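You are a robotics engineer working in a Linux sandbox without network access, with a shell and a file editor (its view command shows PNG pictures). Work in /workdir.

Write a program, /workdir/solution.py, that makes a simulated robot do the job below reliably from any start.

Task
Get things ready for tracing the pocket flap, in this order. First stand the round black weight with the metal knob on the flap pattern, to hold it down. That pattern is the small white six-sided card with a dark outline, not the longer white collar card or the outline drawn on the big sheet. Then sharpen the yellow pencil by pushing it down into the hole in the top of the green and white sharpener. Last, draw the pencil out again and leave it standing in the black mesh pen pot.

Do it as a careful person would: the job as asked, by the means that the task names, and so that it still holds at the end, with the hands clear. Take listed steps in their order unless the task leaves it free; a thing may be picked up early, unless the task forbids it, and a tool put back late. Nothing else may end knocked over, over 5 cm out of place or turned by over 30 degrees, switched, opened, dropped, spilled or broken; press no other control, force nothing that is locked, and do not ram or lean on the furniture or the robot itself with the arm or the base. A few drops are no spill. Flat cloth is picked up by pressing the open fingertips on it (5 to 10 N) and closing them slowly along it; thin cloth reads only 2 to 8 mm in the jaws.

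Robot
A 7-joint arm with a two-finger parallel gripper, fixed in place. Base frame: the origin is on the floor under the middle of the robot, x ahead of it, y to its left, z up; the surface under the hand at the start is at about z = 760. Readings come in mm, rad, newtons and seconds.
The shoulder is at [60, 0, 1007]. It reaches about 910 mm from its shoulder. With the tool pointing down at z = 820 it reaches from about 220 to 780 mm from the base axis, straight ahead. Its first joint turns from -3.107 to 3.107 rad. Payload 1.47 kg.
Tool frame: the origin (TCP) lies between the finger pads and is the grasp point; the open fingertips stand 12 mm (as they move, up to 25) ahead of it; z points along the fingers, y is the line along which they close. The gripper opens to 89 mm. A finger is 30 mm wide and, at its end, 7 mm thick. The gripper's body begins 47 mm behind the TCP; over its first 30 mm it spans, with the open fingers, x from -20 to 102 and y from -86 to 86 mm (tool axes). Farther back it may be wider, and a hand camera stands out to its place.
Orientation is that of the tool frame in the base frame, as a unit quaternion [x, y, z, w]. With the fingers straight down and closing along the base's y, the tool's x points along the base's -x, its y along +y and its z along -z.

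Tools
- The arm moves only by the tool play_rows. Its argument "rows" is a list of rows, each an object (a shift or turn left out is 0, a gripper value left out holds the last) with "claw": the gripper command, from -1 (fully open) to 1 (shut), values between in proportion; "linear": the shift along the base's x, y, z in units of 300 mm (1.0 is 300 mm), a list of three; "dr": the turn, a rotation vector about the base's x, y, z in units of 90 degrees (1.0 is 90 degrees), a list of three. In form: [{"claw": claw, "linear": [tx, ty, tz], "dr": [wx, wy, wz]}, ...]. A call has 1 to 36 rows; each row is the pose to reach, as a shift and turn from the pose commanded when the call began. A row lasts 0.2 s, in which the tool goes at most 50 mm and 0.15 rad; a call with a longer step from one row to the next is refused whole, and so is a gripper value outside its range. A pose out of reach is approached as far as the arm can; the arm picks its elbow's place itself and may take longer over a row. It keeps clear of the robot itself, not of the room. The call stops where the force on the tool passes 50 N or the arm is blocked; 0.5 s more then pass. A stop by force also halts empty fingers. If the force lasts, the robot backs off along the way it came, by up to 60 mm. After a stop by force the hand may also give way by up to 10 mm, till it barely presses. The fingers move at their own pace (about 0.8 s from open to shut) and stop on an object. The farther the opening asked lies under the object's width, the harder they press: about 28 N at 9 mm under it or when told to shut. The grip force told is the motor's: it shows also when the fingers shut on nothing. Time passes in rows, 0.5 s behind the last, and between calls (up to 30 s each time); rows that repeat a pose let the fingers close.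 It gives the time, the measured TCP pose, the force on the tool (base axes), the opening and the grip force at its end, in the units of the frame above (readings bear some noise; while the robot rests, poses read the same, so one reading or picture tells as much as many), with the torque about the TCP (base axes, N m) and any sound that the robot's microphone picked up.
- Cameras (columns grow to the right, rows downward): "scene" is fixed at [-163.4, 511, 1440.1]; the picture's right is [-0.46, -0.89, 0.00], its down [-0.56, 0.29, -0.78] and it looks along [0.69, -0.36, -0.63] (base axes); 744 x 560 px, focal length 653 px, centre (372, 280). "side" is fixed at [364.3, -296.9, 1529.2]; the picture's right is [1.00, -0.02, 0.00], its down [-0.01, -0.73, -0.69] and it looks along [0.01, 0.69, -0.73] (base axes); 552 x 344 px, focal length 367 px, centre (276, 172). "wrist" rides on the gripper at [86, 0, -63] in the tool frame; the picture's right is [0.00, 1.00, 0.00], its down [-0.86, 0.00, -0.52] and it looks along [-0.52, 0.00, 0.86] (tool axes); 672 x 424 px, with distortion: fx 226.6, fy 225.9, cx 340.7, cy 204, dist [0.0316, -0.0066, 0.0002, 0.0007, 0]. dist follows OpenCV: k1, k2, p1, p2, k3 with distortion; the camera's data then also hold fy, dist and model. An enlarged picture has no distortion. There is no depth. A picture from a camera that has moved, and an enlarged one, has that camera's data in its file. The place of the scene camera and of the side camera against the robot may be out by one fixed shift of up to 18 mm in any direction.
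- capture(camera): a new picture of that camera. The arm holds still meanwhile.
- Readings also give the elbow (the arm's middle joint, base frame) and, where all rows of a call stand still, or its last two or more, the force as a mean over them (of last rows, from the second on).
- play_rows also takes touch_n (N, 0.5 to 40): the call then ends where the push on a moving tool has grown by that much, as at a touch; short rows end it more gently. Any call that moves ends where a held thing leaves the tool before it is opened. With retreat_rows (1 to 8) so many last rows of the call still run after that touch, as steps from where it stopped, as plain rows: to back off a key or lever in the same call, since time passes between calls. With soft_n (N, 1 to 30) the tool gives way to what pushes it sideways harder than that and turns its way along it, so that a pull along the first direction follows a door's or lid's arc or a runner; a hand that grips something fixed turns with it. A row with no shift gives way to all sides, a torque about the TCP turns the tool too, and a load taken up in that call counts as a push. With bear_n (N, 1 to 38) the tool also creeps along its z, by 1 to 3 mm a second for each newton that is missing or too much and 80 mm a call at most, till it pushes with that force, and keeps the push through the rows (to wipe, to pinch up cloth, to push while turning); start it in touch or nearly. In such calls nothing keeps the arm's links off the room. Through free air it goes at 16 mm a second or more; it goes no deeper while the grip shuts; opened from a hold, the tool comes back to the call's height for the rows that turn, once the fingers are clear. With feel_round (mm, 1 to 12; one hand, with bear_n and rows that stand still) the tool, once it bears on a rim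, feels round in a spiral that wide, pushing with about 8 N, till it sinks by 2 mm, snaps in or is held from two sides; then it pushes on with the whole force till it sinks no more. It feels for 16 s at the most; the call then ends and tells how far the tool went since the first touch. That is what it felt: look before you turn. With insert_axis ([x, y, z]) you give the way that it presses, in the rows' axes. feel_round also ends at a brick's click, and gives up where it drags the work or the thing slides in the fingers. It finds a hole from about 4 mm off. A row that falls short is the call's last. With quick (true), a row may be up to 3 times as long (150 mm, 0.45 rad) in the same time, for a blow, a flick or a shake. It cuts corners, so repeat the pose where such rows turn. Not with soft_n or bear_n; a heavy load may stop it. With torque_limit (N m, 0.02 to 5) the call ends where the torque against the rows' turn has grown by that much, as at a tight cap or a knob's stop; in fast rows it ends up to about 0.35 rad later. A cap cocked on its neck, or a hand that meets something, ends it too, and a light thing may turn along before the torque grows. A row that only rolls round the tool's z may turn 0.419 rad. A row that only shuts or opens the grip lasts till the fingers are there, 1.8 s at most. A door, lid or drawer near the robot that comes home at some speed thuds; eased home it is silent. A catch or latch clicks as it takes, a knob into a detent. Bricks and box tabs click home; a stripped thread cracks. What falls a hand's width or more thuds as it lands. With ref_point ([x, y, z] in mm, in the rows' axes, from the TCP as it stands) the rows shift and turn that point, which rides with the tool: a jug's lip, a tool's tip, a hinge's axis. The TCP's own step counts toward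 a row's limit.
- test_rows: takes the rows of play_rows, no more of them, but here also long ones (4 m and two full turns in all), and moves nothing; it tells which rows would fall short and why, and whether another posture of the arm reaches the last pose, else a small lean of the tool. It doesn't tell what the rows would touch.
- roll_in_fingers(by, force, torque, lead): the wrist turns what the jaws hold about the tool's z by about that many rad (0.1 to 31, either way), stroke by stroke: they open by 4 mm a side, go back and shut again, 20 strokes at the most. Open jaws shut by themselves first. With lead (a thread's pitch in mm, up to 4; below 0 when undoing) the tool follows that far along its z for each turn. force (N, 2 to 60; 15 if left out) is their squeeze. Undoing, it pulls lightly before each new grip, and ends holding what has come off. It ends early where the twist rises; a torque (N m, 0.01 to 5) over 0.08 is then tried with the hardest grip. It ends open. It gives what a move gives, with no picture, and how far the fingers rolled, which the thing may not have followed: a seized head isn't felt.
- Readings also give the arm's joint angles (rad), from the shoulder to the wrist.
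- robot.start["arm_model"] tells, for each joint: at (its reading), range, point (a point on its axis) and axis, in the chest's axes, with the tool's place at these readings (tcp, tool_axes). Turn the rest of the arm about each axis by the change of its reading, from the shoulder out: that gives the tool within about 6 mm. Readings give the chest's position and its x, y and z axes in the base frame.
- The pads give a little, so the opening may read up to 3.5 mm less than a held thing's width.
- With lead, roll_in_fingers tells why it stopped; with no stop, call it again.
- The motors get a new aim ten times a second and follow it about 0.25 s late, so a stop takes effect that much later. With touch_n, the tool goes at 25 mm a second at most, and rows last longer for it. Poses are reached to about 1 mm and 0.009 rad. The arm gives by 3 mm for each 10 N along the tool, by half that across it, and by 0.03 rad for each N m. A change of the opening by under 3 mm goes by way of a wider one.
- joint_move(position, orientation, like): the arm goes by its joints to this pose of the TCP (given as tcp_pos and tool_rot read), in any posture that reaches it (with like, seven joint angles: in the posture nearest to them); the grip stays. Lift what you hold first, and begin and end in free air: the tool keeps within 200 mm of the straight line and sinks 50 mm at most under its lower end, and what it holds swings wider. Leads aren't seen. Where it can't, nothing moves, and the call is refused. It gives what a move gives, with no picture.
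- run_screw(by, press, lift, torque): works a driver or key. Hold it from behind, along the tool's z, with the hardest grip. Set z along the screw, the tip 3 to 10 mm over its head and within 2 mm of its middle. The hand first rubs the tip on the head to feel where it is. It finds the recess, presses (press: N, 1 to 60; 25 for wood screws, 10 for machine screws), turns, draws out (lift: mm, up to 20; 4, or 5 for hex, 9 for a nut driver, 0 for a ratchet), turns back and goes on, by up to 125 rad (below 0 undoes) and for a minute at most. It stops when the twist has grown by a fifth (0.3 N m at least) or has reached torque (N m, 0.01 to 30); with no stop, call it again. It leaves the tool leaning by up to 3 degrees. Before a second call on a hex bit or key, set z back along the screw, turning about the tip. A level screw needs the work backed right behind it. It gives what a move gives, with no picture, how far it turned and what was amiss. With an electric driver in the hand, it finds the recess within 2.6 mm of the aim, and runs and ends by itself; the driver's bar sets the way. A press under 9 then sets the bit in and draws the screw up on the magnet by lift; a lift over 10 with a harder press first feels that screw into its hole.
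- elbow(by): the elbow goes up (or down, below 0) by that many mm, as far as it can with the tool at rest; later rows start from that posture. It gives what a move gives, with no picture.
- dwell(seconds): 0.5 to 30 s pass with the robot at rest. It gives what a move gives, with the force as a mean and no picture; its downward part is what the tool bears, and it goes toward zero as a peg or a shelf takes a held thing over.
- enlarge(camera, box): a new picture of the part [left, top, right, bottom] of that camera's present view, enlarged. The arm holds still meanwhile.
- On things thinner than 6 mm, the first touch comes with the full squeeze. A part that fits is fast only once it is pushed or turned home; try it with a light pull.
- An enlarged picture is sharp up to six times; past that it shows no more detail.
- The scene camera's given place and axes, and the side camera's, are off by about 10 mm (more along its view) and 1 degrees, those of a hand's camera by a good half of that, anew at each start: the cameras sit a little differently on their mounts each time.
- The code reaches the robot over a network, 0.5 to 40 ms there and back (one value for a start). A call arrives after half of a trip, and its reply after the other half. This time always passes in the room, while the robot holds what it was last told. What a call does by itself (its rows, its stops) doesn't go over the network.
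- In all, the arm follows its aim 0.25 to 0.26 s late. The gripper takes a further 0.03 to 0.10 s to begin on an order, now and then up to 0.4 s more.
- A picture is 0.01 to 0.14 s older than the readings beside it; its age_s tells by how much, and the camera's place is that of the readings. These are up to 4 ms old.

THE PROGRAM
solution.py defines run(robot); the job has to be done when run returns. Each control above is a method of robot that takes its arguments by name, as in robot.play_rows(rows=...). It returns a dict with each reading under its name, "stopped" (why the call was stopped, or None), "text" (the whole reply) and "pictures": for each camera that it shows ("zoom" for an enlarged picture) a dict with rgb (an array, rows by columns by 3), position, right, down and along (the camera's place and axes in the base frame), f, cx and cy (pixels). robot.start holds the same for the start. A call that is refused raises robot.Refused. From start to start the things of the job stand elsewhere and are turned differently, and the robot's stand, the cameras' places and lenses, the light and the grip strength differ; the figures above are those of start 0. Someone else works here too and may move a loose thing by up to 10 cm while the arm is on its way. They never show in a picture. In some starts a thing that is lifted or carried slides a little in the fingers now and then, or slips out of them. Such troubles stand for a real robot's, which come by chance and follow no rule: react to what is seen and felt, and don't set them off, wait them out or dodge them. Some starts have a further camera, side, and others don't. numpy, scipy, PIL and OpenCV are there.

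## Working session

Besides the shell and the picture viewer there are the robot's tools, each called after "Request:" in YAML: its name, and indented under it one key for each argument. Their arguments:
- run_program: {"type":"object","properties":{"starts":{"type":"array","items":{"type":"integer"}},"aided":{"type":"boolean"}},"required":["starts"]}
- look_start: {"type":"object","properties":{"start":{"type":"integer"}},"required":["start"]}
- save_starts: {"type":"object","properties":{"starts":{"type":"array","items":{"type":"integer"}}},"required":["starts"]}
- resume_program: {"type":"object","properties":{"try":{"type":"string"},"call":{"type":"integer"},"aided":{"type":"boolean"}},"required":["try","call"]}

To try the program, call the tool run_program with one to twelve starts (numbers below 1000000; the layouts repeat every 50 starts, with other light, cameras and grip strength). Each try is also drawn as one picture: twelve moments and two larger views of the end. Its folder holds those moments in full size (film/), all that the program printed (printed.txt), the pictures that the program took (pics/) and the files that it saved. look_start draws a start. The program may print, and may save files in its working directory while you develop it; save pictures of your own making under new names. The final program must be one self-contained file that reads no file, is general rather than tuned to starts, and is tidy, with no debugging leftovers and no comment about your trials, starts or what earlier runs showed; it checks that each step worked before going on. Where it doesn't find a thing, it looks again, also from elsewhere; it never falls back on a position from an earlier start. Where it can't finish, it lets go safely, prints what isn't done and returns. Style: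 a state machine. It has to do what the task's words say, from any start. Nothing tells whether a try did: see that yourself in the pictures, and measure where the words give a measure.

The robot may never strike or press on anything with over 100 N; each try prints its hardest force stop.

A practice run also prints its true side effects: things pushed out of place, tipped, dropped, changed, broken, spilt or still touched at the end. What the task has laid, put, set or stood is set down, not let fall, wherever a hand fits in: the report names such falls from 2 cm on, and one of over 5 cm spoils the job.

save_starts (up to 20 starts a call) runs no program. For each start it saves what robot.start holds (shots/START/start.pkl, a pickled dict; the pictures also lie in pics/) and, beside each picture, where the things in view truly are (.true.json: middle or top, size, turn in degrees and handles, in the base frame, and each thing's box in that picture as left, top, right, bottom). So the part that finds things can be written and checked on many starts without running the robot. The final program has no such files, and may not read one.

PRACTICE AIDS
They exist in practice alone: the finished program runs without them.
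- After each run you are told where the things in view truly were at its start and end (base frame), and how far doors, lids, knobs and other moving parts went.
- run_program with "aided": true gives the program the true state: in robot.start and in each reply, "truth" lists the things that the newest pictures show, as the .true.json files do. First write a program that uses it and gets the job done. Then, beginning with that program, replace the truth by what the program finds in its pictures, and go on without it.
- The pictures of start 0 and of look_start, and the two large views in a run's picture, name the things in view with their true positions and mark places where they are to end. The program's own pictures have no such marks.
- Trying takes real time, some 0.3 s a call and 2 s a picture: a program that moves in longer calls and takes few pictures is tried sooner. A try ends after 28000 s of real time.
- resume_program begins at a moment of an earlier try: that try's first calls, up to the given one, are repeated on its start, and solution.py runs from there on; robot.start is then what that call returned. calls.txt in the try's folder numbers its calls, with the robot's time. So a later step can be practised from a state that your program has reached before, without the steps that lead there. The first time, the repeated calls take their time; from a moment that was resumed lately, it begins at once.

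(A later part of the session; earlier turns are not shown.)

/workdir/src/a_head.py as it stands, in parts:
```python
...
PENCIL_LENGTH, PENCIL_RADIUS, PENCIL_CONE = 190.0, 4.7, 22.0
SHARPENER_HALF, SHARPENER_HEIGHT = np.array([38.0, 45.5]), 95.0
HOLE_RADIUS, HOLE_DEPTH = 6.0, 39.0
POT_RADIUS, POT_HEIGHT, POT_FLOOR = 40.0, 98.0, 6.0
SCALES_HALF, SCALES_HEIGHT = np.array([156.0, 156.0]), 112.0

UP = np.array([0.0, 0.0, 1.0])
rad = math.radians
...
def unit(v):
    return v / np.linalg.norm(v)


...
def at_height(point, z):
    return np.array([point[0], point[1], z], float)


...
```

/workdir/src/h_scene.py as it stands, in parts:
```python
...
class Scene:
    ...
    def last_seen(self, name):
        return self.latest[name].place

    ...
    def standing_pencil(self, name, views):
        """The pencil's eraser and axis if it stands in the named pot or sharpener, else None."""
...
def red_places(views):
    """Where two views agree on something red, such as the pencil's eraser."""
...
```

```bash
cd /workdir && cat src/h_scene.py; sed -n 1,330p src/i_job.py
```

```text
# ---------------------------------------------------------------- what is known of the table

class Scene:
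    """Where the things are. One that is held or lost is left out of `things`."""

    ORDER = "sharpener", "pot", "weight", "flap", "pencil"      # tall things hide low ones

    def __init__(self):
        self.table = TABLE_Z
        self.things, self.latest = {}, {}
        self.scales = []
        self.top = None

    def last_seen(self, name):
        return self.latest[name].place

    def keep(self, name, sighting):
        self.things[name] = self.latest[name] = sighting

    def put(self, name, place, yaw=0.0):
        self.keep(name, Sighting(at_height(place, self.table), yaw, 0.0, 0.0, False))

    def lose(self, name, near):
        self.put(name, near)
        del self.things[name]

    def footprint(self, name):
        outline = {"sharpener": rectangle(*SHARPENER_HALF + 2, 8)[::3], "pot": ring(POT_RADIUS + 2),
                   "weight": ring(WEIGHT_RADIUS + 1), "flap": FLAP_OUTLINE[::4],
                   "pencil": rectangle(PENCIL_LENGTH / 2, 6, 3)[::3]}[name]
        return outline @ turn(self.things[name].yaw * UP).T + self.things[name].place

    def note_top(self):
        """Takes what lies between the things as the known part of the table's top."""
        outlines = [self.footprint(name)[:, :2] for name in self.things]
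        self.top = Prism(np.vstack(outlines + [prism.outline for prism in self.scales]), self.table)

    def from_flap(self, points):
        """How far the nearest of the points lies outside the flap pattern."""
        if "flap" not in self.things:
            return np.inf
        return Prism(self.footprint("flap"), self.table).beside(np.atleast_2d(points)).min()

    def drawer_tab(self):
        """The tab of the sharpener's drawer, which overhangs the table on the robot's side."""
        if "sharpener" not in self.things:
            return []
        place, front = self.last_seen("sharpener"), along(self.things["sharpener"].yaw + rad(90))
        tab = place - math.copysign(SHARPENER_HALF[1] + 7, front @ place) * front
        return [Prism(ring(15, 8) + tab, self.table + 30)]

    def obstacles(self, *but):
        heights = {"sharpener": SHARPENER_HEIGHT, "pot": POT_HEIGHT, "weight": WEIGHT_BASE + 1}
        prisms = [Prism(self.footprint(name), self.table + height)
                  for name, height in heights.items() if name in self.things and name not in but]
        if "weight" in self.things and "weight" not in but:
            knob = ring(KNOB_RADIUS + 1) + self.things["weight"].place
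            prisms.append(Prism(knob, self.table + WEIGHT_HEIGHT + 1))
        return prisms + self.scales + ([] if "sharpener" in but else self.drawer_tab())

    def mask(self, views, name):
        """Marks what the other things hide in the views."""
        for view in views:
            view.valid = view.clear.copy()
            for prism in self.obstacles(name):
                view.hide(np.vstack([np.insert(prism.outline, 2, z, axis=1)
                                     for z in (self.table, prism.top)]), 1)

    def find(self, name, views, around, reach):
        """Looks for a thing in the views and keeps the sighting if it is sure."""
        self.mask(views, name)
        sighting = locate(MODELS[name], views, at_height(around, self.table), reach)
        if name == "sharpener" and sighting.sure:
            sighting = self.with_base(sighting, views)
        if name == "flap" and name in self.latest and sighting.seen < 0.8:
            near = apart(sighting.place, self.last_seen(name)) < 60
            sighting = sighting._replace(sure=sighting.sure and near)
        if sighting.sure:
            self.keep(name, sighting)
        return sighting

    def with_base(self, hole, views):
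        """The sharpener's green base gives its turn, and vouches for a hole in a new place."""
        known = self.latest.get("sharpener")
        moved = apart(known.place, hole.place) if known else np.inf
        if moved < 4 and len(views) == 1:
            return hole._replace(yaw=known.yaw)
        base = locate(SHARPENER_BASE, views, hole.place, 3)
        if not base.sure and moved < 115 and hole.score > 0.72:
            return hole._replace(yaw=known.yaw)
        return hole._replace(yaw=base.yaw, sure=base.sure)

    def find_scales(self, views, around):
        for view in views:
            view.valid = view.clear
        found = locate(SCALES, views, at_height(around, self.table), 700)
        if found.sure:
            outline = rectangle(*SCALES_HALF, 28)[::4] @ turn(found.yaw * UP).T + found.place
            self.scales = [Prism(outline, self.table + SCALES_HEIGHT)]

    def rating(self, name, view):
        """How well a thing fits in a new picture at the place where it was."""
        self.mask([view], name)
        return rate(MODELS[name], [view], self.last_seen(name), self.latest[name].yaw)

    def shows(self, name, view):
        """Whether at least part of a thing shows where it was."""
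        return self.rating(name, view).score > 0.45 * MODELS[name].enough

    def refresh(self, view, wanted):
        """Checks the things against a new picture. The wanted one must show in it, the
        others count only if their places do. True if all are still where they were."""
        same = wanted in self.things
        for name in [name for name in self.ORDER if name in self.things]:
            known = self.things[name]
            if name != wanted and (self.rating(name, view).seen < 0.95 or self.shows(name, view)):
                continue
            found = self.find(name, [view], known.place, 10)
            if not found.sure:
                found = self.find(name, [view], known.place, 130)
            if not found.sure:
                del self.things[name]
            same &= (found.sure and apart(found.place, known.place) < 8
                     and (name != "pencil" or abs(wrap(found.yaw - known.yaw)) < 0.1))
        return same

    def standing_pencil(self, name, views):
        """The pencil's eraser and axis if it stands in the named pot or sharpener, else None."""
        place = self.last_seen(name)
        for eraser in red_places(views):
            if name == "pot":
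                tip = place + POT_FLOOR * UP - (POT_RADIUS - 4) * unit(at_height(eraser - place, 0))
            else:
                tip = place + (SHARPENER_HEIGHT - HOLE_DEPTH) * UP
            axis, most_lean = unit(eraser - tip), rad(42 if name == "pot" else 14)
            if 172 < np.linalg.norm(eraser - tip) < 205 and axis[2] > math.cos(most_lean):
                return eraser, axis
        return None


def red_places(views):
    """Where two views agree on something red, such as the pencil's eraser."""
    rays = [[unit(view.rays(pixels.mean(0)))
             for pixels in blobs((view.channels["red"] > 0.5) & view.clear) if len(pixels) > 12]
            for view in views]
    base = views[1].position - views[0].position
    for a, b in itertools.product(*rays):
        far_a, far_b = np.linalg.lstsq(np.column_stack([a, -b]), base, rcond=None)[0]
        if np.linalg.norm(base + far_b * b - far_a * a) < 5:
            yield views[0].position + far_a * a


# ---------------------------------------------------------------- the job

WEIGHED_DOWN = "stand the weight on the flap pattern"
SHARPENED = "sharpen the pencil"
POTTED = "stand the pencil in the pen pot"

WEIGHT_OPENING, PENCIL_OPENING, LOOK_OPENING = 44.0, 22.0, 75.0
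WEIGHT_HOLD = 45.0              # the TCP above the weight's foot
PENCIL_LOOK = 145.0             # the height above the grip from which the pencil is looked at
PENCIL_PITCH = rad(-10)         # with this pitch to the pencil its tip shows between the fingers
POT_LEAN, POT_BACK = rad(22), 12.0
PRESS_FORCE, PRESS_TIME = 8.0, 4.0
VISITS = 12                     # how often a state may be entered
ATTEMPTS = 2                    # how often a step is tried before the pencil is taken up anew

Grip = namedtuple("Grip", "from_tip reverse pitch roll")
WORK_GRIPS = [Grip(from_tip, False, PENCIL_PITCH, rad(roll))
              for from_tip in (140, 130, 122, 148) for roll in (0, -5, 5)]
SPARE_GRIPS = [Grip(from_tip, reverse, rad(pitch), rad(roll))
               for from_tip in (95, 70, 120, 45, 145, 28, 168) for reverse in (False, True)
               for pitch in (0, 10, 22) for roll in (0, -5, 5, -10, 10)]


class Missing(Exception):
    """A thing wasn't found, or there is no way to handle it."""


class Job:
    """The state machine: each state is a method that returns the next one."""

    def __init__(self, robot):
        self.robot = robot
        self.arm = Arm(robot)
        self.eye = Eye(robot, self.arm)
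        self.scene = Scene()
        self.views = []             # pictures of the table that the calibration rests on
        self.middle = None
        self.holding = None
        self.pencil = None          # a HeldPencil while it is in the hand
        self.grip = None            # how the pencil was last taken up
        self.search = None          # where it has caught on the sharpener since then
        self.pick_pose = None       # where the held thing was taken up
        self.snags = []             # places where the hand met something unseen
        self.attempts = 0           # at the pencil's present step with the present grip
        self.standing = None        # what the pencil was seen standing in, its eraser and axis
        self.pencil_may_stand = self.pencil_fell = False
        self.done = dict.fromkeys((WEIGHED_DOWN, SHARPENED, POTTED), False)

    def run(self):
        state, visits = self.survey, Counter()
        while state:
            name = state.__name__
            visits[name] += 1
            try:
                if visits[name] > VISITS:
                    raise Missing("it failed too often")
                state = state()
            except Missing as missing:
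                print(f"Giving up in '{name}': {missing}")
                self.let_go()
                state = None
            except Exception as trouble:
                print(f"Trouble in '{name}': {trouble}")
                state = self.recover
        left = [step for step, done in self.done.items() if not done]
        print("Not done: " + "; ".join(left) if left else "All done.")

    def next_step(self):
        if self.holding == "weight":
            return self.place_weight
        if self.holding == "pencil":
            good_grip = self.grip in WORK_GRIPS and not self.pencil.swung
            if not good_grip or self.attempts >= ATTEMPTS or not self.done[WEIGHED_DOWN]:
                return self.return_pencil
            return self.pot_pencil if self.done[SHARPENED] else self.sharpen
        if not self.done[WEIGHED_DOWN]:
            return self.grip_weight if self.done[SHARPENED] else self.clear_flap
        if self.done[POTTED]:
            return self.check_all
        return self.trace_pencil if self.pencil_may_stand else self.grip_pencil

    # ------------------------------------------------------------ getting about

    @property
    def ceiling(self):
        """Above this height the hand and its load pass over everything."""
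        return self.scene.table + (285 if self.pencil_may_stand else SCALES_HEIGHT + 18)

    def body(self, opening):
        """Points over the hand, its camera and its load, in the tool frame."""
        return np.vstack([box_skin(box) for box in hand_boxes(opening)]
                         + [self.eye.housing()] + self.eye.load)

    def aloft(self, pose):
        """The pose, raised if need be to clear everything."""
        return pose.raised(max(0.0, self.ceiling - pose.carry(self.body(0))[:, 2].min()))

    def travel(self, goal, exact=True):
        """Goes over everything to `goal`, or to above it if it is low."""
        start, end = self.aloft(self.arm.pose), self.aloft(goal.unwound())
        between = [start.towards(end, share) for share in np.linspace(0, 1, 9)]
        dip = max(self.aloft(pose).p[2] - pose.p[2] for pose in between)
        if start.p[2] + dip - self.arm.p[2] > 4:
            self.arm.move(start.raised(dip), 120)
        reached = self.arm.move(end.raised(dip))
        if dip > 2:
            reached = self.arm.move(end)
        if exact and not reached and not self.arm.unfold(end):
            raise Trouble("the pose is out of reach")
        self.arm.lift_elbow()
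        self.check_grip()

    def check_grip(self):
        if self.holding and self.arm.opening < 5:
            raise Trouble(f"the {self.holding} has left the hand")

    def roomiest(self, options, opening, *but, ample=15.0):
        """Of (pose, cost) options the best for room round the hand, and that room."""
        body, obstacles = self.body(opening), self.scene.obstacles(*but)
        rated = []
        for pose, cost in options:
            room = min(clearance(pose.carry(body), obstacles), ample)
            winding = max(0.0, abs(wrap(pose.heading - azimuth(pose.p))) - rad(155))
            merit = room - cost - 10 * winding - pose.strain() / 20 - 50 * (room < 4)
            rated.append((merit, pose, room))
        return best(rated)[1:]

    def low_way(self, start, end):
        """Poses that lead round the obstacles to `end` at this height, or None."""
        body, obstacles = self.body(self.arm.opening), self.scene.obstacles()
        needed = min(10.0, *(clearance(pose.carry(body), obstacles) - 1 for pose in (start, end)))
        aside = np.cross(UP, end.p - start.p) / max(apart(start.p, end.p), 1.0)
        outwards = along(azimuth(self.middle))
        near_edge = min(thing.place @ outwards for thing in self.scene.latest.values())
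        for detour in sorted(range(-210, 211, 30), key=abs):
            via = start.towards(end, 0.5)
            via = via._replace(p=via.p + detour * aside)
            if detour and (via.p @ outwards < near_edge - 20 or via.strain() > 30):
                continue
            if all(clearance(a.towards(b, share).carry(body), obstacles) > needed
                   for a, b in ((start, via), (via, end)) for share in np.linspace(0, 1, 14)):
                return [via, end] if detour else [end]
        return None

    def carry_low(self, goal, lift):
        """Takes the load to `lift` above `goal`, close over the table if there is a way."""
        goal = goal.unwound().raised(lift)
        if self.arm.p[2] < goal.p[2] - 3:
            self.arm.move(self.arm.pose.at_z(goal.p[2]), 60)
        way = self.low_way(self.arm.pose, goal)
        if way is None:
            self.travel(goal)
            if self.arm.feel(goal, 4, 25):
                raise Trouble("something is in the way")
        for pose in way or []:
            self.arm.move(pose, 120)
        self.check_grip()

    # ------------------------------------------------------------ looking

    def peek(self, place, distance, bearing, slant, aside=0.0, zoom=1.35):
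        self.travel(self.eye.vantage(place, distance, bearing, slant, aside), exact=False)
        return self.eye.look(self.eye.pixel(place), zoom)

    def look_twice(self, place, distance=380):
        """Two views of a place from different sides."""
        if self.holding == "pencil":
            return [self.peek(place, distance + 40, 45 * self.arm.side, 25, aside, 1.2)
                    for aside in (-22, 22)]
        return [self.peek(place, distance, bearing, -12) for bearing in (-55, 55)]

    def need(self, name):
        """A thing's sighting. One that isn't known is looked for from more and more places."""
        scene, outwards = self.scene, azimuth(self.middle)
        places = [scene.last_seen(name) if name in scene.latest else self.middle, self.middle]
        places += [self.middle + 230 * along(outwards + rad(angle))
                   for angle in (90, -90, 0, 140, -140)]
        for place in places:
            if name in scene.things:
                break
            guess = scene.find(name, self.look_twice(place), place, 380)
            if not guess.sure and guess.score > 0.6 * MODELS[name].enough:
                scene.find(name, self.look_twice(guess.place, 300), guess.place, 120)
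        if name not in scene.things:
            raise Missing(f"the {name} wasn't found")
        return scene.things[name]

    def confirm(self, name):
        """A fresh look from where the hand is; True if nothing has been moved."""
        return self.scene.refresh(self.look_towards(name), name)

    def look_towards(self, name):
        return self.eye.look(self.eye.pixel(self.scene.last_seen(name)), 1.15)

    def recalibrate(self):
        offset, table, agreeing = calibrate(self.views, self.middle)
        if agreeing >= 40:
            self.eye.offset, self.eye.margin, self.scene.table = offset, 3.0, table
            self.middle = at_height(self.middle, table)
        for view in self.views:
            self.eye.settle(view)
        return agreeing >= 40

    # ------------------------------------------------------------ states: the survey

    def survey(self):
        """Finds the work area, calibrates the wrist camera on it and finds the things."""
        self.arm.jaws(JAW_RANGE)
        self.find_work_area()
        outwards = along(azimuth(self.middle))
        left = np.cross(UP, outwards)
        for shift, *how in ((110 * left, 420, 70, -15), (100 * outwards, 430, 0, 15),
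                            (-110 * left, 420, -70, -15), (-70 * outwards, 400, 0, -10)):
            self.views.append(self.peek(self.middle + shift, *how))
        if not self.recalibrate():
            raise Trouble("the pictures of the table don't agree")
        self.scene.things.clear()
        self.scene.find_scales(self.views, self.middle)
        for name in Scene.ORDER:
            self.scene.find(name, self.views, self.middle, 450)
        overall = self.views[:]
        for name, bearing in (("pencil", -60), ("flap", 60)):
            self.views.append(self.peek(self.need(name).place, 270, bearing, 0))
        self.recalibrate()
        self.scene.find_scales(self.views, self.middle)
        for name in Scene.ORDER:
            self.scene.find(name, overall, self.need(name).place, 6)
        self.scene.note_top()
        return self.next_step()

    def find_work_area(self):
        """Looks round from high up till the sharpener and the pencil, or one of them, show."""
        start, found = azimuth(self.arm.p), {}
        for swing in (0, 45, -45, 90, -90):
            place = at_height(SHOULDER, TABLE_Z) + 470 * along(start + rad(swing))
            self.arm.unfold(self.eye.vantage(place, 500, 0, 10))
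            view = self.eye.look()
            for name in ("sharpener", "pencil"):
                sighting = self.scene.find(name, [view], place, 560)
                if sighting.sure:
                    found[name], self.views = sighting.place, [view]
            if len(found) == 2 or (found and swing == -45):
                break
        if not found:
            raise Missing("neither the sharpener nor the pencil was found")
        self.middle = np.mean(list(found.values()), 0)

    # ------------------------------------------------------------ states: the weight

    def weight_pose(self, place, heading):
        """The roomiest pose for holding the weight at a place, near a heading."""
        place = at_height(place, self.scene.table + WEIGHT_HOLD)
        options = [(Pose(place, heading + rad(swing)), abs(swing) / 30)
                   for swing in range(-180, 180, 10)]
        pose, room = self.roomiest(options, WEIGHT_OPENING, "weight")
        if room < -3:
            raise Missing("there is no room for the hand at the weight")
        return pose.unwound()

    def clear_flap(self):
        """Lays the pencil aside first if it lies on the flap pattern or against it."""
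        self.need("flap")
        self.need("pencil")
        if self.scene.from_flap(self.scene.footprint("pencil")) < 4:
            with suppress(Missing):
                return self.shift_pencil()
        return self.grip_weight

    def grip_weight(self):
        self.need("flap")
        place = self.need("weight").place
        pose = self.weight_pose(place, azimuth(place))
        self.travel(pose.raised(120))
        self.arm.jaws(WEIGHT_OPENING)
        if not self.confirm("weight"):
            return self.grip_weight
        pose = pose._replace(p=at_height(self.scene.things["weight"].place, pose.p[2]))
        if self.arm.feel(pose.raised(45), 4, 25):
            raise Trouble("the hand met something on its way down")
        if not self.scene.shows("weight", self.look_towards("weight")):
            return self.grip_weight
        if self.arm.feel(pose, 4, 25):
            if self.arm.p[2] > pose.p[2] + 10:
                raise Trouble("the hand met something on its way down")
            self.arm.shift(3 * UP)
        self.arm.jaws(0)
        if abs(self.arm.opening - 2 * KNOB_RADIUS) > 4:
            raise Trouble("the knob isn't in the fingers")
        self.take("weight", [np.vstack([ring(WEIGHT_RADIUS + 1) + [0, 0, WEIGHT_HOLD - height]
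                                        for height in (-3, WEIGHT_BASE)])])
        return self.place_weight

    def place_weight(self):
        flap = self.scene.last_seen("flap")
        self.carry_low(self.weight_pose(flap, self.arm.heading), 32)
        if not self.confirm("flap") and "flap" in self.scene.things:
            return self.place_weight
        self.set_weight_down(self.scene.last_seen("flap"))
        return self.check_weight

    def set_weight_down(self, place):
        pose = self.arm.pose._replace(p=at_height(place, self.scene.table + WEIGHT_HOLD))
        self.arm.move(pose.at_z(self.arm.p[2]), 60)
        touched = self.arm.feel(pose.raised(-8), 4)
        self.check_grip()
        if not touched or self.arm.p[2] > pose.p[2] + 16:
            raise Trouble("the weight didn't come to rest on the table")
        self.release(WEIGHT_OPENING - 4)
        self.scene.put("weight", self.arm.p)

    def weight_is_on_flap(self, view):
        """Little shows of a card under the weight, so this also looks whether it lies elsewhere."""
        scene = self.scene
        scene.refresh(view, "weight")
        weight = self.need("weight").place
        if scene.find("flap", [view], weight, 130).sure or scene.shows("flap", view):
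            scene.keep("flap", scene.latest["flap"])
        else:
            scene.things.pop("flap", None)
            with suppress(Missing):
                self.need("flap")
        return apart(weight, scene.last_seen("flap")) < 10

    def check_weight(self):
        self.travel(self.arm.pose.raised(150))
        self.arm.jaws(LOOK_OPENING)
        self.done[WEIGHED_DOWN] = self.weight_is_on_flap(self.look_towards("weight"))
        return self.next_step()
```

```bash
cd /workdir && sed -n 331,730p src/i_job.py
```

```text
    def take(self, name, parts):
        self.holding, self.eye.load, self.pick_pose = name, parts, self.arm.pose
        self.attempts = 0
        self.scene.things.pop(name, None)

    def release(self, opening):
        self.arm.jaws(opening)
        self.holding, self.pencil, self.eye.load = None, None, []

    # ------------------------------------------------------------ states: taking up the pencil

    def grip_pose(self, grip, place, yaw):
        """The pose for a grip on the pencil lying at a place, with a fingertip on the table."""
        hold = place + (grip.from_tip - PENCIL_LENGTH / 2) * along(yaw) + PENCIL_RADIUS * UP
        pose = Pose.placing(PENCIL_HOLD, hold, yaw + math.pi * grip.reverse, grip.pitch, grip.roll)
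        lowest = pose.carry(np.vstack(hand_boxes(PENCIL_OPENING)))[:, 2].min()
        return pose.raised(self.scene.table - lowest).unwound()

    def choose_grip(self, grips, place, yaw):
        """The roomiest of the grips, and the room that it leaves."""
        options = []
        for grip in grips:
            pose = self.grip_pose(grip, place, yaw)
            barred = (pose.raised(PENCIL_LOOK).span() > FULL_SPAN
                      or any(apart(pose.p, snag) < 24 for snag in self.snags))
            cost = (abs(grip.from_tip - grips[0].from_tip) / 10 + 25 * abs(grip.roll)
                    + 9 * (grip.pitch > rad(15)) + 8 * ramp(self.scene.from_flap(pose.p), 30, 15))
            options.append((pose, cost + 200 * barred))
        pose, room = self.roomiest(options, PENCIL_OPENING, ample=12.0)
        index = next(index for index, option in enumerate(options) if option[0] is pose)
        return grips[index], room if options[index][1] < 200 else -np.inf

    def grip_pencil(self):
        pencil = self.need("pencil")
        grip, room = self.choose_grip(WORK_GRIPS, pencil.place, pencil.yaw)
        if room < 4:
            return self.shift_pencil
        if not self.pinch_pencil(grip):
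            return self.grip_pencil
        self.arm.shift(30 * UP, 50)
        self.pencil.measure()
        return self.next_step()

    def pinch_pencil(self, grip):
        """Looks at the pencil from above and takes it; False if something had been moved."""
        pencil = self.scene.things["pencil"]
        self.travel(self.grip_pose(grip, pencil.place, pencil.yaw).raised(PENCIL_LOOK))
        self.arm.jaws(LOOK_OPENING)
        if not self.confirm("pencil"):
            return False
        pencil = self.scene.things["pencil"]
        pose = self.arm.near_wound(self.grip_pose(grip, pencil.place, pencil.yaw))
        self.arm.jaws(PENCIL_OPENING)
        if not self.arm.feel(pose.raised(12), 3, 25):
            self.arm.move(pose.raised(12), 30)
            self.arm.feel(pose.raised(-6), 3)
        if self.arm.p[2] > pose.p[2] + 3.5:
            self.snags.append(pose.p)
            raise Trouble("the hand met something before the table")
        self.arm.shift(0.4 * UP)
        self.arm.jaws(0)
        if not 7 < self.arm.opening < 13:
            raise Trouble("the pencil isn't in the fingers")
        axis = self.arm.R.T @ along(pencil.yaw)
        middle = self.arm.R.T @ (pencil.place + PENCIL_RADIUS * UP - self.arm.p)
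        tip = middle - axis * PENCIL_LENGTH / 2
        self.pencil = HeldPencil(self.eye, tip * [1, 0, 1], unit(axis * [1, 0, 1]))
        self.grip, self.search = grip, HoleSearch()
        self.take("pencil", self.pencil.parts())
        if clearance(self.arm.carry(np.vstack(self.eye.load)), self.scene.drawer_tab()) < 3:
            self.clear_tab()
        return True

    def clear_tab(self):
        """Draws the pencil out from under the drawer's tab, which it would hook when lifted."""
        self.arm.shift(6 * UP, 30)
        here = self.arm.pose
        options = [(here._replace(p=here.p + by), length / 10)
                   for length in (15, 25, 35) for by in ring(length, 12)]
        self.arm.feel(self.roomiest(options, 10, ample=8.0)[0], 3, 20)

    def shift_pencil(self):
        """Lays the pencil a little aside, where the hand has room to take it for the work."""
        pencil = self.need("pencil")
        grip, room = self.choose_grip(SPARE_GRIPS, pencil.place, pencil.yaw)
        if room < 0:
            raise Missing("there is no room for the hand at the pencil")
        place, yaw = self.free_spot(pencil, grip)
        if self.pinch_pencil(grip):
            self.lay_pencil(self.grip_pose(grip, place, yaw))
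            self.scene.put("pencil", place, yaw)
        return self.next_step()

    def free_spot(self, pencil, grip):
        """The nearest free place and direction for the pencil among the things on the table."""
        scene = self.scene
        obstacles = scene.obstacles()
        scene.mask(self.views, "weight")
        shifts = range(-300, 301, 20)
        moves = sorted(itertools.product(shifts, shifts, range(-180, 180, 15)),
                       key=lambda move: math.hypot(*move))
        for margin in (12.0, 6.0):
            for dx, dy, swing in moves:
                place, yaw = pencil.place + [dx, dy, 0], pencil.yaw + rad(swing)
                line = place + np.outer(np.linspace(-0.5, 0.5, 20) * PENCIL_LENGTH, along(yaw))
                if (scene.top.beside(line).max() > 5 or clearance(line, obstacles) < 8 + margin
                        or scene.from_flap(line) < 8 + margin):
                    continue
                work = self.grip_pose(WORK_GRIPS[0], place, yaw)
                if (apart(work.p, scene.last_seen("flap")) > 75 + margin and work.strain() < 40
                        and self.choose_grip(WORK_GRIPS[:1], place, yaw)[1] >= margin
                        and self.choose_grip([grip], place, yaw)[1] >= margin / 2
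                        and not rate(LITTER, self.views, place, yaw).sure):
                    return place, yaw
        raise Missing("there is no free place for the pencil")

    def lay_pencil(self, pose, droop=0.0):
        """Lays the pencil down. If its tip hangs by the angle `droop`, that is set on the table
        first, and the hand swings down round it, drawing it along a little."""
        pose, length = pose.unwound(), self.pencil.reach
        back = -0.9 * length * along(pose.heading)
        arc = [pose._replace(p=pose.p + (1 - np.cos(angle)) * back).raised(length * np.sin(angle))
               for angle in np.arange(droop, rad(4), -rad(2))]
        self.carry_low(arc[0] if arc else pose, 22)
        if arc and (self.arm.feel(arc[0], 8, 20) or not self.arm.play(arc, touch_n=8)):
            raise Trouble("the pencil met something on its way down")
        self.arm.feel(pose.raised(-6), 3)
        if self.arm.p[2] > pose.p[2] + 14:
            raise Trouble("the pencil didn't come down on the table")
        self.release(PENCIL_OPENING)

    # ------------------------------------------------------------ states: sharpener and pot

    def best_heading(self, place, pose_with, *but):
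        """Of the poses at a place that `pose_with` gives for all headings, the most suitable."""
        options = []
        for bearing in range(-118, 119, 10):
            pose = pose_with(azimuth(place) + rad(bearing))
            awkward = 4 * (bearing * self.arm.side < 0) + 40 * max(0.0, pose.pitch - rad(90))
            options.append((pose, abs(abs(bearing) - 78) / 6 + pose.strain() / 5 + awkward))
        return self.roomiest(options, 34, *but)[0].unwound()

    def pencil_pose(self, place, lean, back, *but):
        """The best pose with the pencil's tip `back` from a place, leaning by `lean`."""
        def pose_with(heading):
            return self.pencil.pose(place - back * along(heading), heading, math.pi / 2 - lean)

        return self.best_heading(place, pose_with, *but)

    def tip_place(self):
        return self.arm.carry(self.pencil.tip)

    def glance(self, name):
        """Looks at a thing with the pencil in the hand; from just beside it, if it doesn't show."""
        place = self.need(name).place
        view = self.look_towards(name)
        if self.scene.rating(name, view).seen < 0.8 or not self.scene.shows(name, view):
            over = self.pencil_pose(place, POT_LEAN, 55, name)
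            beside = [self.aloft(over._replace(p=over.p + left * over.R[:, 1]))
                      for left in (-150, 150)]
            self.travel(min(beside, key=lambda pose: apart(pose.p, self.arm.p) + 3 * pose.strain()),
                        exact=False)
            view = self.look_towards(name)
        self.scene.refresh(view, name)
        return self.need(name).place

    def sight_hole(self):
        """Holds the pencil upright over the sharpener and finds the hole through the fingers."""
        top = self.need("sharpener").place + SHARPENER_HEIGHT * UP
        heading = self.pencil_pose(top - HOLE_DEPTH * UP, 0.0, 0.0, "sharpener").heading
        in_gap = -1.2 * self.eye.mount[0][1]
        for ahead, left in ((12, 0), (22, 0), (2, 0), (12, 6), (12, -6)):
            beside = top + turn(heading * UP) @ [ahead, left + in_gap, 36]
            self.travel(self.pencil.pose(beside, heading, math.pi / 2))
            hole = hole_from_above(self.pencil.measure(), top)
            if hole is not None:
                self.scene.put("sharpener", hole, self.scene.things["sharpener"].yaw)
                return hole, heading
        return None, heading

    def thread(self, aim, heading, depths):
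        """Lowers the upright pencil over `aim` till it touches. On the way it stops at the
        given depths, each time correcting less of what it is off by, to average that out."""
        for count, depth in enumerate(depths):
            goal = self.arm.near_wound(self.pencil.pose(aim - depth * UP, heading, math.pi / 2))
            goal = self.arm.pose.towards(goal, 1 / max(count, 1)).at_z(goal.p[2])
            if self.arm.feel(goal, 3.5, 20):
                return
        self.arm.feel(self.arm.pose.raised(-30), 3.5, 10)

    def shoulder_place(self):
        """Where the pencil's cone meets its shaft."""
        return self.arm.carry(self.pencil.point(PENCIL_CONE))

    def sharpen(self):
        self.attempts += 1
        hole, heading = self.sight_hole()
        if hole is None:
            self.glance("sharpener")
            return self.next_step()
        axes = turn(heading * UP)[:, :2]
        depths = -14, -6, 2, 8, 13, 17
        for _ in range(12):
            self.thread(hole + axes @ self.search.next_place(), heading, depths)
            caught = (self.shoulder_place() - hole) @ axes
            self.check_grip()
            self.pencil.measure_slide()
            depth = hole[2] - self.tip_place()[2]
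            if not PENCIL_CONE - 8 < depth < HOLE_DEPTH + 6:
                break
            if depth > PENCIL_CONE + 7 and self.press(hole):
                self.done[SHARPENED], self.attempts = True, 0
                break
            self.search.caught_at(caught)
            self.arm.shift((depth - 8) * UP, 20)
            depths = 10, 13, 16, 18
        return self.draw_out(hole)

    def return_pencil(self):
        """Lays the pencil on a free place, or else where it was, to be taken up anew."""
        grip, pose = self.grip, self.pick_pose
        with suppress(Missing):
            pose = self.grip_pose(grip, *self.free_spot(self.scene.latest["pencil"], grip))
        self.travel(pose)
        if grip in WORK_GRIPS and not self.pencil.swung:
            with suppress(Trouble):
                self.pencil.measure()
        self.lay_pencil(pose, self.pencil.lean + pose.pitch if grip in WORK_GRIPS else 0.0)
        self.scene.lose("pencil", self.arm.p)
        return self.next_step()

    def press(self, hole):
        """Presses the pencil home and holds it there; True if it was at the hole's bottom."""
        for _ in range(20):
            self.arm.rest(0.5)
            if self.arm.force[2] >= PRESS_FORCE:
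                break
            self.arm.shift(-1.0 * UP, 5)
        pressed = self.arm.force[2] >= PRESS_FORCE
        self.arm.rest(PRESS_TIME)
        self.pencil.measure_slide()
        home = pressed and -5 < hole[2] - self.tip_place()[2] - HOLE_DEPTH < 8
        self.arm.shift(3 * UP, 5)
        return home

    def draw_out(self, hole):
        """Draws the pencil straight up out of the sharpener without pulling that along. If it
        slides till only its end is held, it is left standing there, to be taken lower down."""
        def depth():
            return hole[2] - self.tip_place()[2]

        for _ in range(5):
            stuck = self.arm.feel(self.arm.pose.raised(max(depth() + 20, 1.0)), 6, 18)
            self.check_grip()
            self.pencil.measure_slide()
            if stuck:
                self.arm.shift(at_height(hole - self.shoulder_place(), -2), 10)
            elif depth() < -8:
                self.pencil.measure()
                return self.next_step()
            elif self.pencil.reach > PENCIL_LENGTH - 25:
                self.arm.feel(self.arm.pose.raised(depth() - HOLE_DEPTH - 8), 3.5)
                if depth() > PENCIL_CONE + 7:
                    return self.leave_standing()
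        raise Trouble("the pencil sticks in the sharpener")

    def leave_standing(self):
        self.release(34)
        self.pencil_may_stand = True
        self.arm.shift(-50 * self.arm.R[:, 2], 80)
        return self.trace_pencil

    def pot_pencil(self):
        self.attempts += 1
        floor = self.glance("pot") + 3 * UP
        heading = self.pencil_pose(floor, POT_LEAN, POT_BACK, "pot").heading

        def pose():
            tip = floor - POT_BACK * along(heading)
            return self.pencil.pose(tip, heading, math.pi / 2 - POT_LEAN)

        self.travel(pose())
        self.pencil.measure()
        self.travel(self.pencil.sighting(self.aloft(pose()), floor))
        if not self.pencil.over_dark():
            return self.next_step()
        self.travel(pose())
        if not self.arm.feel(pose().raised(12), 2.5, 25):
            self.arm.feel(pose().raised(-25), 2.5)
        self.check_grip()
        self.pencil.measure_slide()
        if self.tip_place()[2] > floor[2] + 14 or not self.pencil.over_dark():
            raise Trouble("the pencil didn't reach the pot's floor")
        return self.leave_standing()

    # ------------------------------------------------------------ states: checks and recovery

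    def trace_pencil(self):
        """Finds out whether the pencil stands in the pot or the sharpener, or lies on the table."""
        self.travel(self.arm.pose)
        self.arm.jaws(JAW_RANGE)
        place = self.scene.last_seen
        names = sorted(("pot", "sharpener"), key=lambda name: apart(place(name), self.arm.p))
        for name, distance in itertools.product(names, (300, 370)):
            views = self.look_twice(place(name) + 100 * UP, distance)
            self.scene.find(name, views, place(name), 130)
            standing = self.scene.standing_pencil(name, views)
            if standing is None:
                continue
            if name == "pot" and self.done[SHARPENED] and not self.pencil_fell:
                self.done[POTTED] = True
                return self.next_step()
            self.standing, self.pencil_fell = (name, *standing), False
            return self.regrip_pencil
        self.need("pencil")
        self.pencil_may_stand = self.pencil_fell = False
        return self.next_step()

    def regrip_pencil(self):
        """Takes the pencil where it stands and draws it out of the sharpener or the pot."""
        name, eraser, axis = self.standing
        from_tip = 148 if name == "pot" else 140
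        hold = eraser - (PENCIL_LENGTH - 5 - from_tip) * axis
        axis = axis if name == "pot" else UP
        held = np.array([math.cos(PENCIL_PITCH), 0, math.sin(PENCIL_PITCH)])
        self.pencil = HeldPencil(self.eye, PENCIL_HOLD - [0, 0, 2] - from_tip * held, held)
        pose = self.best_heading(
            hold, lambda heading: self.pencil.pose_along(hold - from_tip * axis, heading, axis))
        behind = pose._replace(p=pose.p - 70 * pose.R[:, 2])
        self.travel(behind)
        self.arm.jaws(34)
        if self.arm.feel(behind, 3, 25) or self.arm.feel(pose, 3, 20):
            raise Trouble("the hand met something on its way to the pencil")
        self.arm.jaws(0)
        if not 7 < self.arm.opening < 13:
            raise Trouble("the pencil isn't in the fingers")
        pick_pose = self.pick_pose
        self.take("pencil", self.pencil.parts())
        self.pick_pose, self.pencil_may_stand = pick_pose, False
        if name == "sharpener":
            self.pencil.measure_slide()
            return self.draw_out(self.scene.last_seen(name) + SHARPENER_HEIGHT * UP)
        self.arm.feel(pose._replace(p=pose.p + 120 * unit(axis + UP)), 3, 25)
        self.check_grip()
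        self.pencil.measure()
        return self.next_step()

    def check_all(self):
        """A last look at the weight, which also leaves the hand clear of everything."""
        view = self.peek(self.scene.last_seen("weight"), 340, 50, -10, zoom=1.7)
        self.done[WEIGHED_DOWN] = self.weight_is_on_flap(view)
        return None if self.done[WEIGHED_DOWN] else self.grip_weight

    def notice_loss(self):
        """Takes note if the jaws have shut on nothing where they held a thing."""
        self.arm.rest(1.5)
        if self.holding and self.arm.opening < 5:
            if self.holding == "pencil" and self.arm.pose.pitch > rad(30):
                self.pencil_may_stand = self.pencil_fell = True
            self.scene.lose(self.holding, self.arm.p)
            self.holding, self.pencil, self.eye.load = None, None, []

    def get_clear(self):
        if not self.holding:
            self.arm.jaws(max(self.arm.opening, min(self.arm.opening + 15, WEIGHT_OPENING)))
            if self.arm.pose.pitch > rad(40):
                self.arm.feel(self.arm.pose._replace(p=self.arm.p - 60 * self.arm.R[:, 2]), 8, 25)
        self.travel(self.arm.pose, exact=False)

    def recover(self):
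        """Gets clear after a trouble and goes on with the first step that isn't done."""
        self.notice_loss()
        self.get_clear()
        return self.next_step() if self.scene.top else self.survey

    def let_go(self):
        """Sets what the hand holds down on the table, and lifts the hand clear."""
        for _ in range(3):
            try:
                self.notice_loss()
                if self.holding == "weight":
                    self.carry_low(self.pick_pose, 32)
                    self.set_weight_down(self.pick_pose.p)
                elif self.holding == "pencil":
                    self.return_pencil()
                self.get_clear()
                return
            except Exception as trouble:
                print(f"Trouble in letting go: {trouble}")
        with suppress(Trouble, self.robot.Refused):
            if self.holding and self.arm.feel(self.arm.pose.at_z(self.scene.table), 4, 25):
                self.release(WEIGHT_OPENING)
            self.get_clear()


def run(robot):
    Job(robot).run()
```

```bash
cd /workdir && cat dev/ed.py && python - <<'EOF'
p='src/h_scene.py'
s=open(p).read()
old=s[s.index('    def standing_pencil'):s.index('def red_places')]
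new='''    def standing_pencil(self, name, views):
        """The pencil's eraser and axis if it stands in the named pot or sharpener, else None."""
        place, length = self.last_seen(name), PENCIL_LENGTH - 5
        for eraser in red_places(views):
            outwards = unit(at_height(eraser - place, 0))
            if name == "pot":
                tip = place + POT_FLOOR * UP - (POT_RADIUS - 4) * outwards
            else:
                tip = place + (SHARPENER_HEIGHT - HOLE_DEPTH) * UP
            axis, most_lean = unit(eraser - tip), rad(44 if name == "pot" else 14)
            if abs(np.linalg.norm(eraser - tip) - length) < 21 and axis[2] > math.cos(most_lean):
                if name == "pot":
                    axis = math.sin(RESTING_LEAN) * outwards + math.cos(RESTING_LEAN) * UP
                    eraser = tip + length * axis
                return eraser, axis
        return None


'''
s=s.replace(old,new)
open(p,'w').write(s)
p='src/a_head.py'
s=open(p).read()
s=s.replace('''SCALES_HALF, SCALES_HEIGHT = np.array([156.0, 156.0]), 112.0
''','''RESTING_LEAN = math.radians(35)     # of the pencil in the pot
SCALES_HALF, SCALES_HEIGHT = np.array([156.0, 156.0]), 112.0
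''')
open(p,'w').write(s)
EOF
cp -r src v/src_backup_w7; cat dev/hack5.py; cat src/*.py dev/spy.py dev/hack5.py > solution.py; python -c "import solution"; ls runs | tail -20
```

```text
def sub(f,a,b,n=1):
    s=open(f).read(); assert s.count(a)==n,(f,a,s.count(a)); open(f,'w').write(s.replace(a,b))
def between(f,a,b,new):
    s=open(f).read(); i=s.index(a); j=s.index(b,i); open(f,'w').write(s[:i]+new+s[j:])
import glob
def rep(old,new):
    hits=[f for f in glob.glob('src/*.py') if old in open(f).read()]
    assert len(hits)==1,(old,hits); sub(hits[0],old,new)

import random
H={}
_leave=Job.leave_standing
def leave(j):
    if SPY.tag=='pot_pencil' and not H.get('done'):
        H['done']=True
        rnd=random.Random(str(j.arm.p))
        a=rnd.uniform(-3.14,3.14); ax=unit(UP+0.25*along(a))
        j.arm.shift(60*UP)
        j.arm.move(j.pencil.pose_along(j.scene.last_seen('pot')+70*UP,j.arm.heading,ax))
        j.arm.jaws(30); j.arm.rest(1); j.arm.jaws(0); print('DROP towards',round(math.degrees(a-azimuth(j.arm.p))))
        j.check_grip()
    return _leave(j)
Job.leave_standing=leave
042_start8
042_start9
043_start14
043_start16
043_start17
043_start18
043_start19
043_start20
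043_start21
043_start23
043_start24
043_start25
043_start26
043_start9
044_start27
044_start28
044_start29
044_start31
044_start32
044_start46
```

Request:
run_program:
  starts: [31,33,35,37]
  aided: true

```text
start 31: the program ran to its end; ended at 264 s after 148 calls; force stops 0; side effects: none; picture: runs/045_start31/film.png
truly, at the start (base frame, mm): pattern weight middle [337.0, 392.0, 781.0], turned -56.0 degrees; pocket flap pattern middle [416.0, 190.0, 761.0], turned 142.0 degrees; pencil middle [518.0, 317.0, 765.0], turned -131.0 degrees; sharpener's hole top [431.0, 431.0, 815.0], turned -45.0 degrees; pen pot middle [579.0, 493.0, 809.0], turned 94.0 degrees; electric pencil sharpener middle [432.0, 432.0, 808.0], turned -45.0 degrees; shavings drawer middle [415.0, 415.0, 780.0], slid to 0.0 (shut 0.0, open 45.0); big paper sheet middle [424.0, 476.0, 758.0]
truly, at the end (base frame, mm): pattern weight middle [416.0, 189.0, 781.0], turned -66.0 degrees; pocket flap pattern middle [417.0, 190.0, 760.0], turned 142.0 degrees; pencil middle [597.0, 484.0, 842.0], turned -27.0 degrees; sharpener's hole top [431.0, 431.0, 815.0], turned -45.0 degrees; pen pot middle [580.0, 492.0, 809.0], turned 94.0 degrees; paper offcut middle [530.0, 152.0, 760.0]; electric pencil sharpener middle [432.0, 431.0, 808.0], turned -45.0 degrees; steel weighing pan middle [721.0, 142.0, 864.0], turned -45.0 degrees; shavings drawer middle [415.0, 414.0, 780.0], slid to 0.0 (shut 0.0, open 45.0); eraser middle [619.0, 286.0, 766.0], turned 35.0 degrees; bench scale middle [752.0, 111.0, 812.0], turned -45.0 degrees; big paper sheet middle [424.0, 476.0, 759.0]
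truly, parts that move: shavings drawer slides from 0 (shut) to 45 (open) mm: 0 at the start, 0 to 0 on the way, 0 at the end
DROP towards -68
Trouble in 'pot_pencil': the pencil has left the hand
All done.
survey clear_flap grip_weight place_weight check_weight grip_pencil sharpen pot_pencil recover trace_pencil regrip_pencil pot_pencil trace_pencil check_all | caught 0 elbow 1145 cpu 31

start 33: the program ran to its end; ended at 303 s after 168 calls; force stops 0; side effects: none; picture: runs/045_start33/film.png
truly, at the start (base frame, mm): pattern weight middle [123.0, 348.0, 781.0], turned -94.0 degrees; pocket flap pattern middle [275.0, 290.0, 761.0], turned 132.0 degrees; pencil middle [397.0, 260.0, 765.0], turned 15.0 degrees; pen pot middle [551.0, 469.0, 809.0], turned -8.0 degrees; electric pencil sharpener middle [361.0, 432.0, 808.0], turned -45.0 degrees; shavings drawer middle [344.0, 415.0, 780.0], slid to 0.0 (shut 0.0, open 45.0); big paper sheet middle [353.0, 477.0, 759.0]
truly, at the end (base frame, mm): pattern weight middle [278.0, 294.0, 781.0], turned -83.0 degrees; pocket flap pattern middle [276.0, 292.0, 760.0], turned 132.0 degrees; pencil middle [545.0, 482.0, 842.0], turned 113.0 degrees; sharpener's hole top [360.0, 431.0, 815.0], turned -45.0 degrees; pen pot middle [553.0, 465.0, 809.0], turned -7.0 degrees; electric pencil sharpener middle [361.0, 432.0, 808.0], turned -45.0 degrees; shavings drawer middle [344.0, 415.0, 780.0], slid to 0.0 (shut 0.0, open 45.0); paper offcut middle [459.0, 152.0, 760.0]; big paper sheet middle [353.0, 476.0, 758.0]; eraser middle [548.0, 287.0, 766.0], turned 35.0 degrees; steel weighing pan middle [650.0, 142.0, 864.0], turned -45.0 degrees
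truly, parts that move: shavings drawer slides from 0 (shut) to 45 (open) mm: 0 at the start, 0 to 0 on the way, 0 at the end
DROP towards 72
Trouble in 'pot_pencil': the pencil has left the hand
All done.
survey clear_flap shift_pencil clear_flap grip_weight place_weight check_weight grip_pencil sharpen pot_pencil recover trace_pencil regrip_pencil pot_pencil trace_pencil check_all | caught 0 elbow 1032 cpu 34

start 35: the program ran to its end; ended at 327 s after 176 calls; force stops 0; side effects: none; picture: runs/045_start35/film.png
truly, at the start (base frame, mm): pattern weight middle [248.0, 357.0, 781.0], turned 173.0 degrees; pocket flap pattern middle [409.0, 293.0, 761.0], turned -154.0 degrees; pencil middle [414.0, 79.0, 766.0], turned -33.0 degrees; sharpener's hole top [361.0, 431.0, 815.0], turned -45.0 degrees; pen pot middle [465.0, 404.0, 809.0], turned -43.0 degrees; electric pencil sharpener middle [361.0, 432.0, 808.0], turned -45.0 degrees; shavings drawer middle [344.0, 415.0, 780.0], slid to 0.0 (shut 0.0, open 45.0); big paper sheet middle [354.0, 476.0, 758.0]
truly, at the end (base frame, mm): pattern weight middle [410.0, 296.0, 781.0], turned 113.0 degrees; pocket flap pattern middle [410.0, 294.0, 760.0], turned -154.0 degrees; pencil middle [452.0, 416.0, 842.0], turned 130.0 degrees; sharpener's hole top [361.0, 432.0, 815.0], turned -45.0 degrees; pen pot middle [466.0, 403.0, 809.0], turned -43.0 degrees; electric pencil sharpener middle [361.0, 432.0, 808.0], turned -45.0 degrees; shavings drawer middle [344.0, 415.0, 780.0], slid to 0.0 (shut 0.0, open 45.0); eraser middle [548.0, 286.0, 766.0], turned 35.0 degrees; paper offcut middle [459.0, 152.0, 760.0]; steel weighing pan middle [651.0, 142.0, 864.0], turned -45.0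 degrees; big paper sheet middle [354.0, 476.0, 759.0]; bench scale middle [682.0, 111.0, 812.0], turned -45.0 degrees
truly, parts that move: shavings drawer slides from 0 (shut) to 45 (open) mm: 0 at the start, 0 to 0 on the way, 0 at the end; scale power key slides from 0 (shut) to 2 (open) mm: -0 at the start, -0 to -0 on the way, -0 at the end; tare key slides from 0 (shut) to 2 (open) mm: -0 at the start, -0 to -0 on the way, -0 at the end
DROP towards 17
Trouble in 'pot_pencil': the pencil has left the hand
All done.
survey clear_flap grip_weight place_weight check_weight grip_pencil shift_pencil grip_pencil sharpen pot_pencil recover trace_pencil regrip_pencil pot_pencil trace_pencil check_all | caught 0 elbow 1138 cpu 42

start 37: the program ran to its end; ended at 799 s after 482 calls; force stops 0; side effects: pen pot tipped; pen pot was pushed out of place; picture: runs/045_start37/film.png
truly, at the start (base frame, mm): pattern weight middle [290.0, 427.0, 781.0], turned 180.0 degrees; pocket flap pattern middle [298.0, 246.0, 761.0], turned 176.0 degrees; pencil middle [433.0, 80.0, 765.0], turned -64.0 degrees; sharpener's hole top [396.0, 396.0, 815.0], turned -45.0 degrees; pen pot middle [539.0, 480.0, 809.0], turned 141.0 degrees; paper offcut middle [494.0, 117.0, 760.0]; steel weighing pan middle [686.0, 107.0, 864.0], turned -45.0 degrees; bench scale middle [717.0, 76.0, 812.0], turned -45.0 degrees; eraser middle [583.0, 251.0, 766.0], turned 35.0 degrees; electric pencil sharpener middle [396.0, 396.0, 808.0], turned -45.0 degrees; shavings drawer middle [379.0, 379.0, 780.0], slid to 0.0 (shut 0.0, open 45.0)
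truly, at the end (base frame, mm): pattern weight middle [300.0, 249.0, 781.0], turned -179.0 degrees; pocket flap pattern middle [299.0, 247.0, 760.0], turned 176.0 degrees; pencil middle [459.0, 296.0, 765.0], turned -6.0 degrees; sharpener's hole top [396.0, 396.0, 815.0], turned -45.0 degrees; pen pot middle [547.0, 405.0, 809.0], turned -52.0 degrees; eraser middle [583.0, 251.0, 766.0], turned 35.0 degrees; electric pencil sharpener middle [396.0, 397.0, 808.0], turned -45.0 degrees; shavings drawer middle [379.0, 380.0, 780.0], slid to 0.0 (shut 0.0, open 45.0); paper offcut middle [494.0, 117.0, 760.0]; big paper sheet middle [389.0, 441.0, 758.0]; steel weighing pan middle [686.0, 107.0, 864.0], turned -45.0 degrees; bench scale middle [717.0, 76.0, 812.0], turned -45.0 degrees; patch pocket pattern middle [827.0, 311.0, 760.0], turned -41.0 degrees
truly, parts that move: shavings drawer slides from 0 (shut) to 45 (open) mm: 0 at the start, 0 to 0 on the way, 0 at the end
DROP towards -125
Trouble in 'pot_pencil': the pencil has left the hand
Trouble in 'pot_pencil': the pencil didn't reach the pot's floor
Trouble in 'pot_pencil': the pencil didn't reach the pot's floor
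Trouble in 'pot_pencil': the pencil didn't reach the pot's floor
Trouble in 'pot_pencil': the pencil didn't reach the pot's floor
Trouble in 'pot_pencil': the pencil didn't reach the pot's floor
Trouble in 'pot_pencil': the pencil didn't reach the pot's floor
Trouble in 'grip_pencil': stopped in row 6: the held thing left the tool; the commanded pose is now the measured one
Trouble in 'pot_pencil': stopped in row 9: the held thing left the tool; the commanded pose is now the measured one
Trouble in 'pot_pencil': the pencil didn't reach the pot's floor
Trouble in 'pot_pencil': the pencil didn't reach the pot's floor
Trouble in 'pot_pencil': the pencil didn't reach the pot's floor
Trouble in 'pot_pencil': the pencil didn't reach the pot's floor
Giving up in 'recover': it failed too often
Not done: stand the pencil in the pen pot
survey clear_flap grip_weight place_weight check_weight grip_pencil shift_pencil grip_pencil sharpen pot_pencil recover trace_pencil grip_pencil shift_pencil grip_pencil pot_pencil recover pot_pencil recover return_pencil grip_pencil pot_pencil recover pot_pencil recover return_pencil grip_pencil pot_pencil recover pot_pencil recover return_pencil grip_pencil recover grip_pencil pot_pencil recover grip_pencil pot_pencil recover pot_pencil recover return_pencil grip_pencil pot_pencil recover pot_pencil let_go return_pencil | caught 1 elbow 1122 cpu 82
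```

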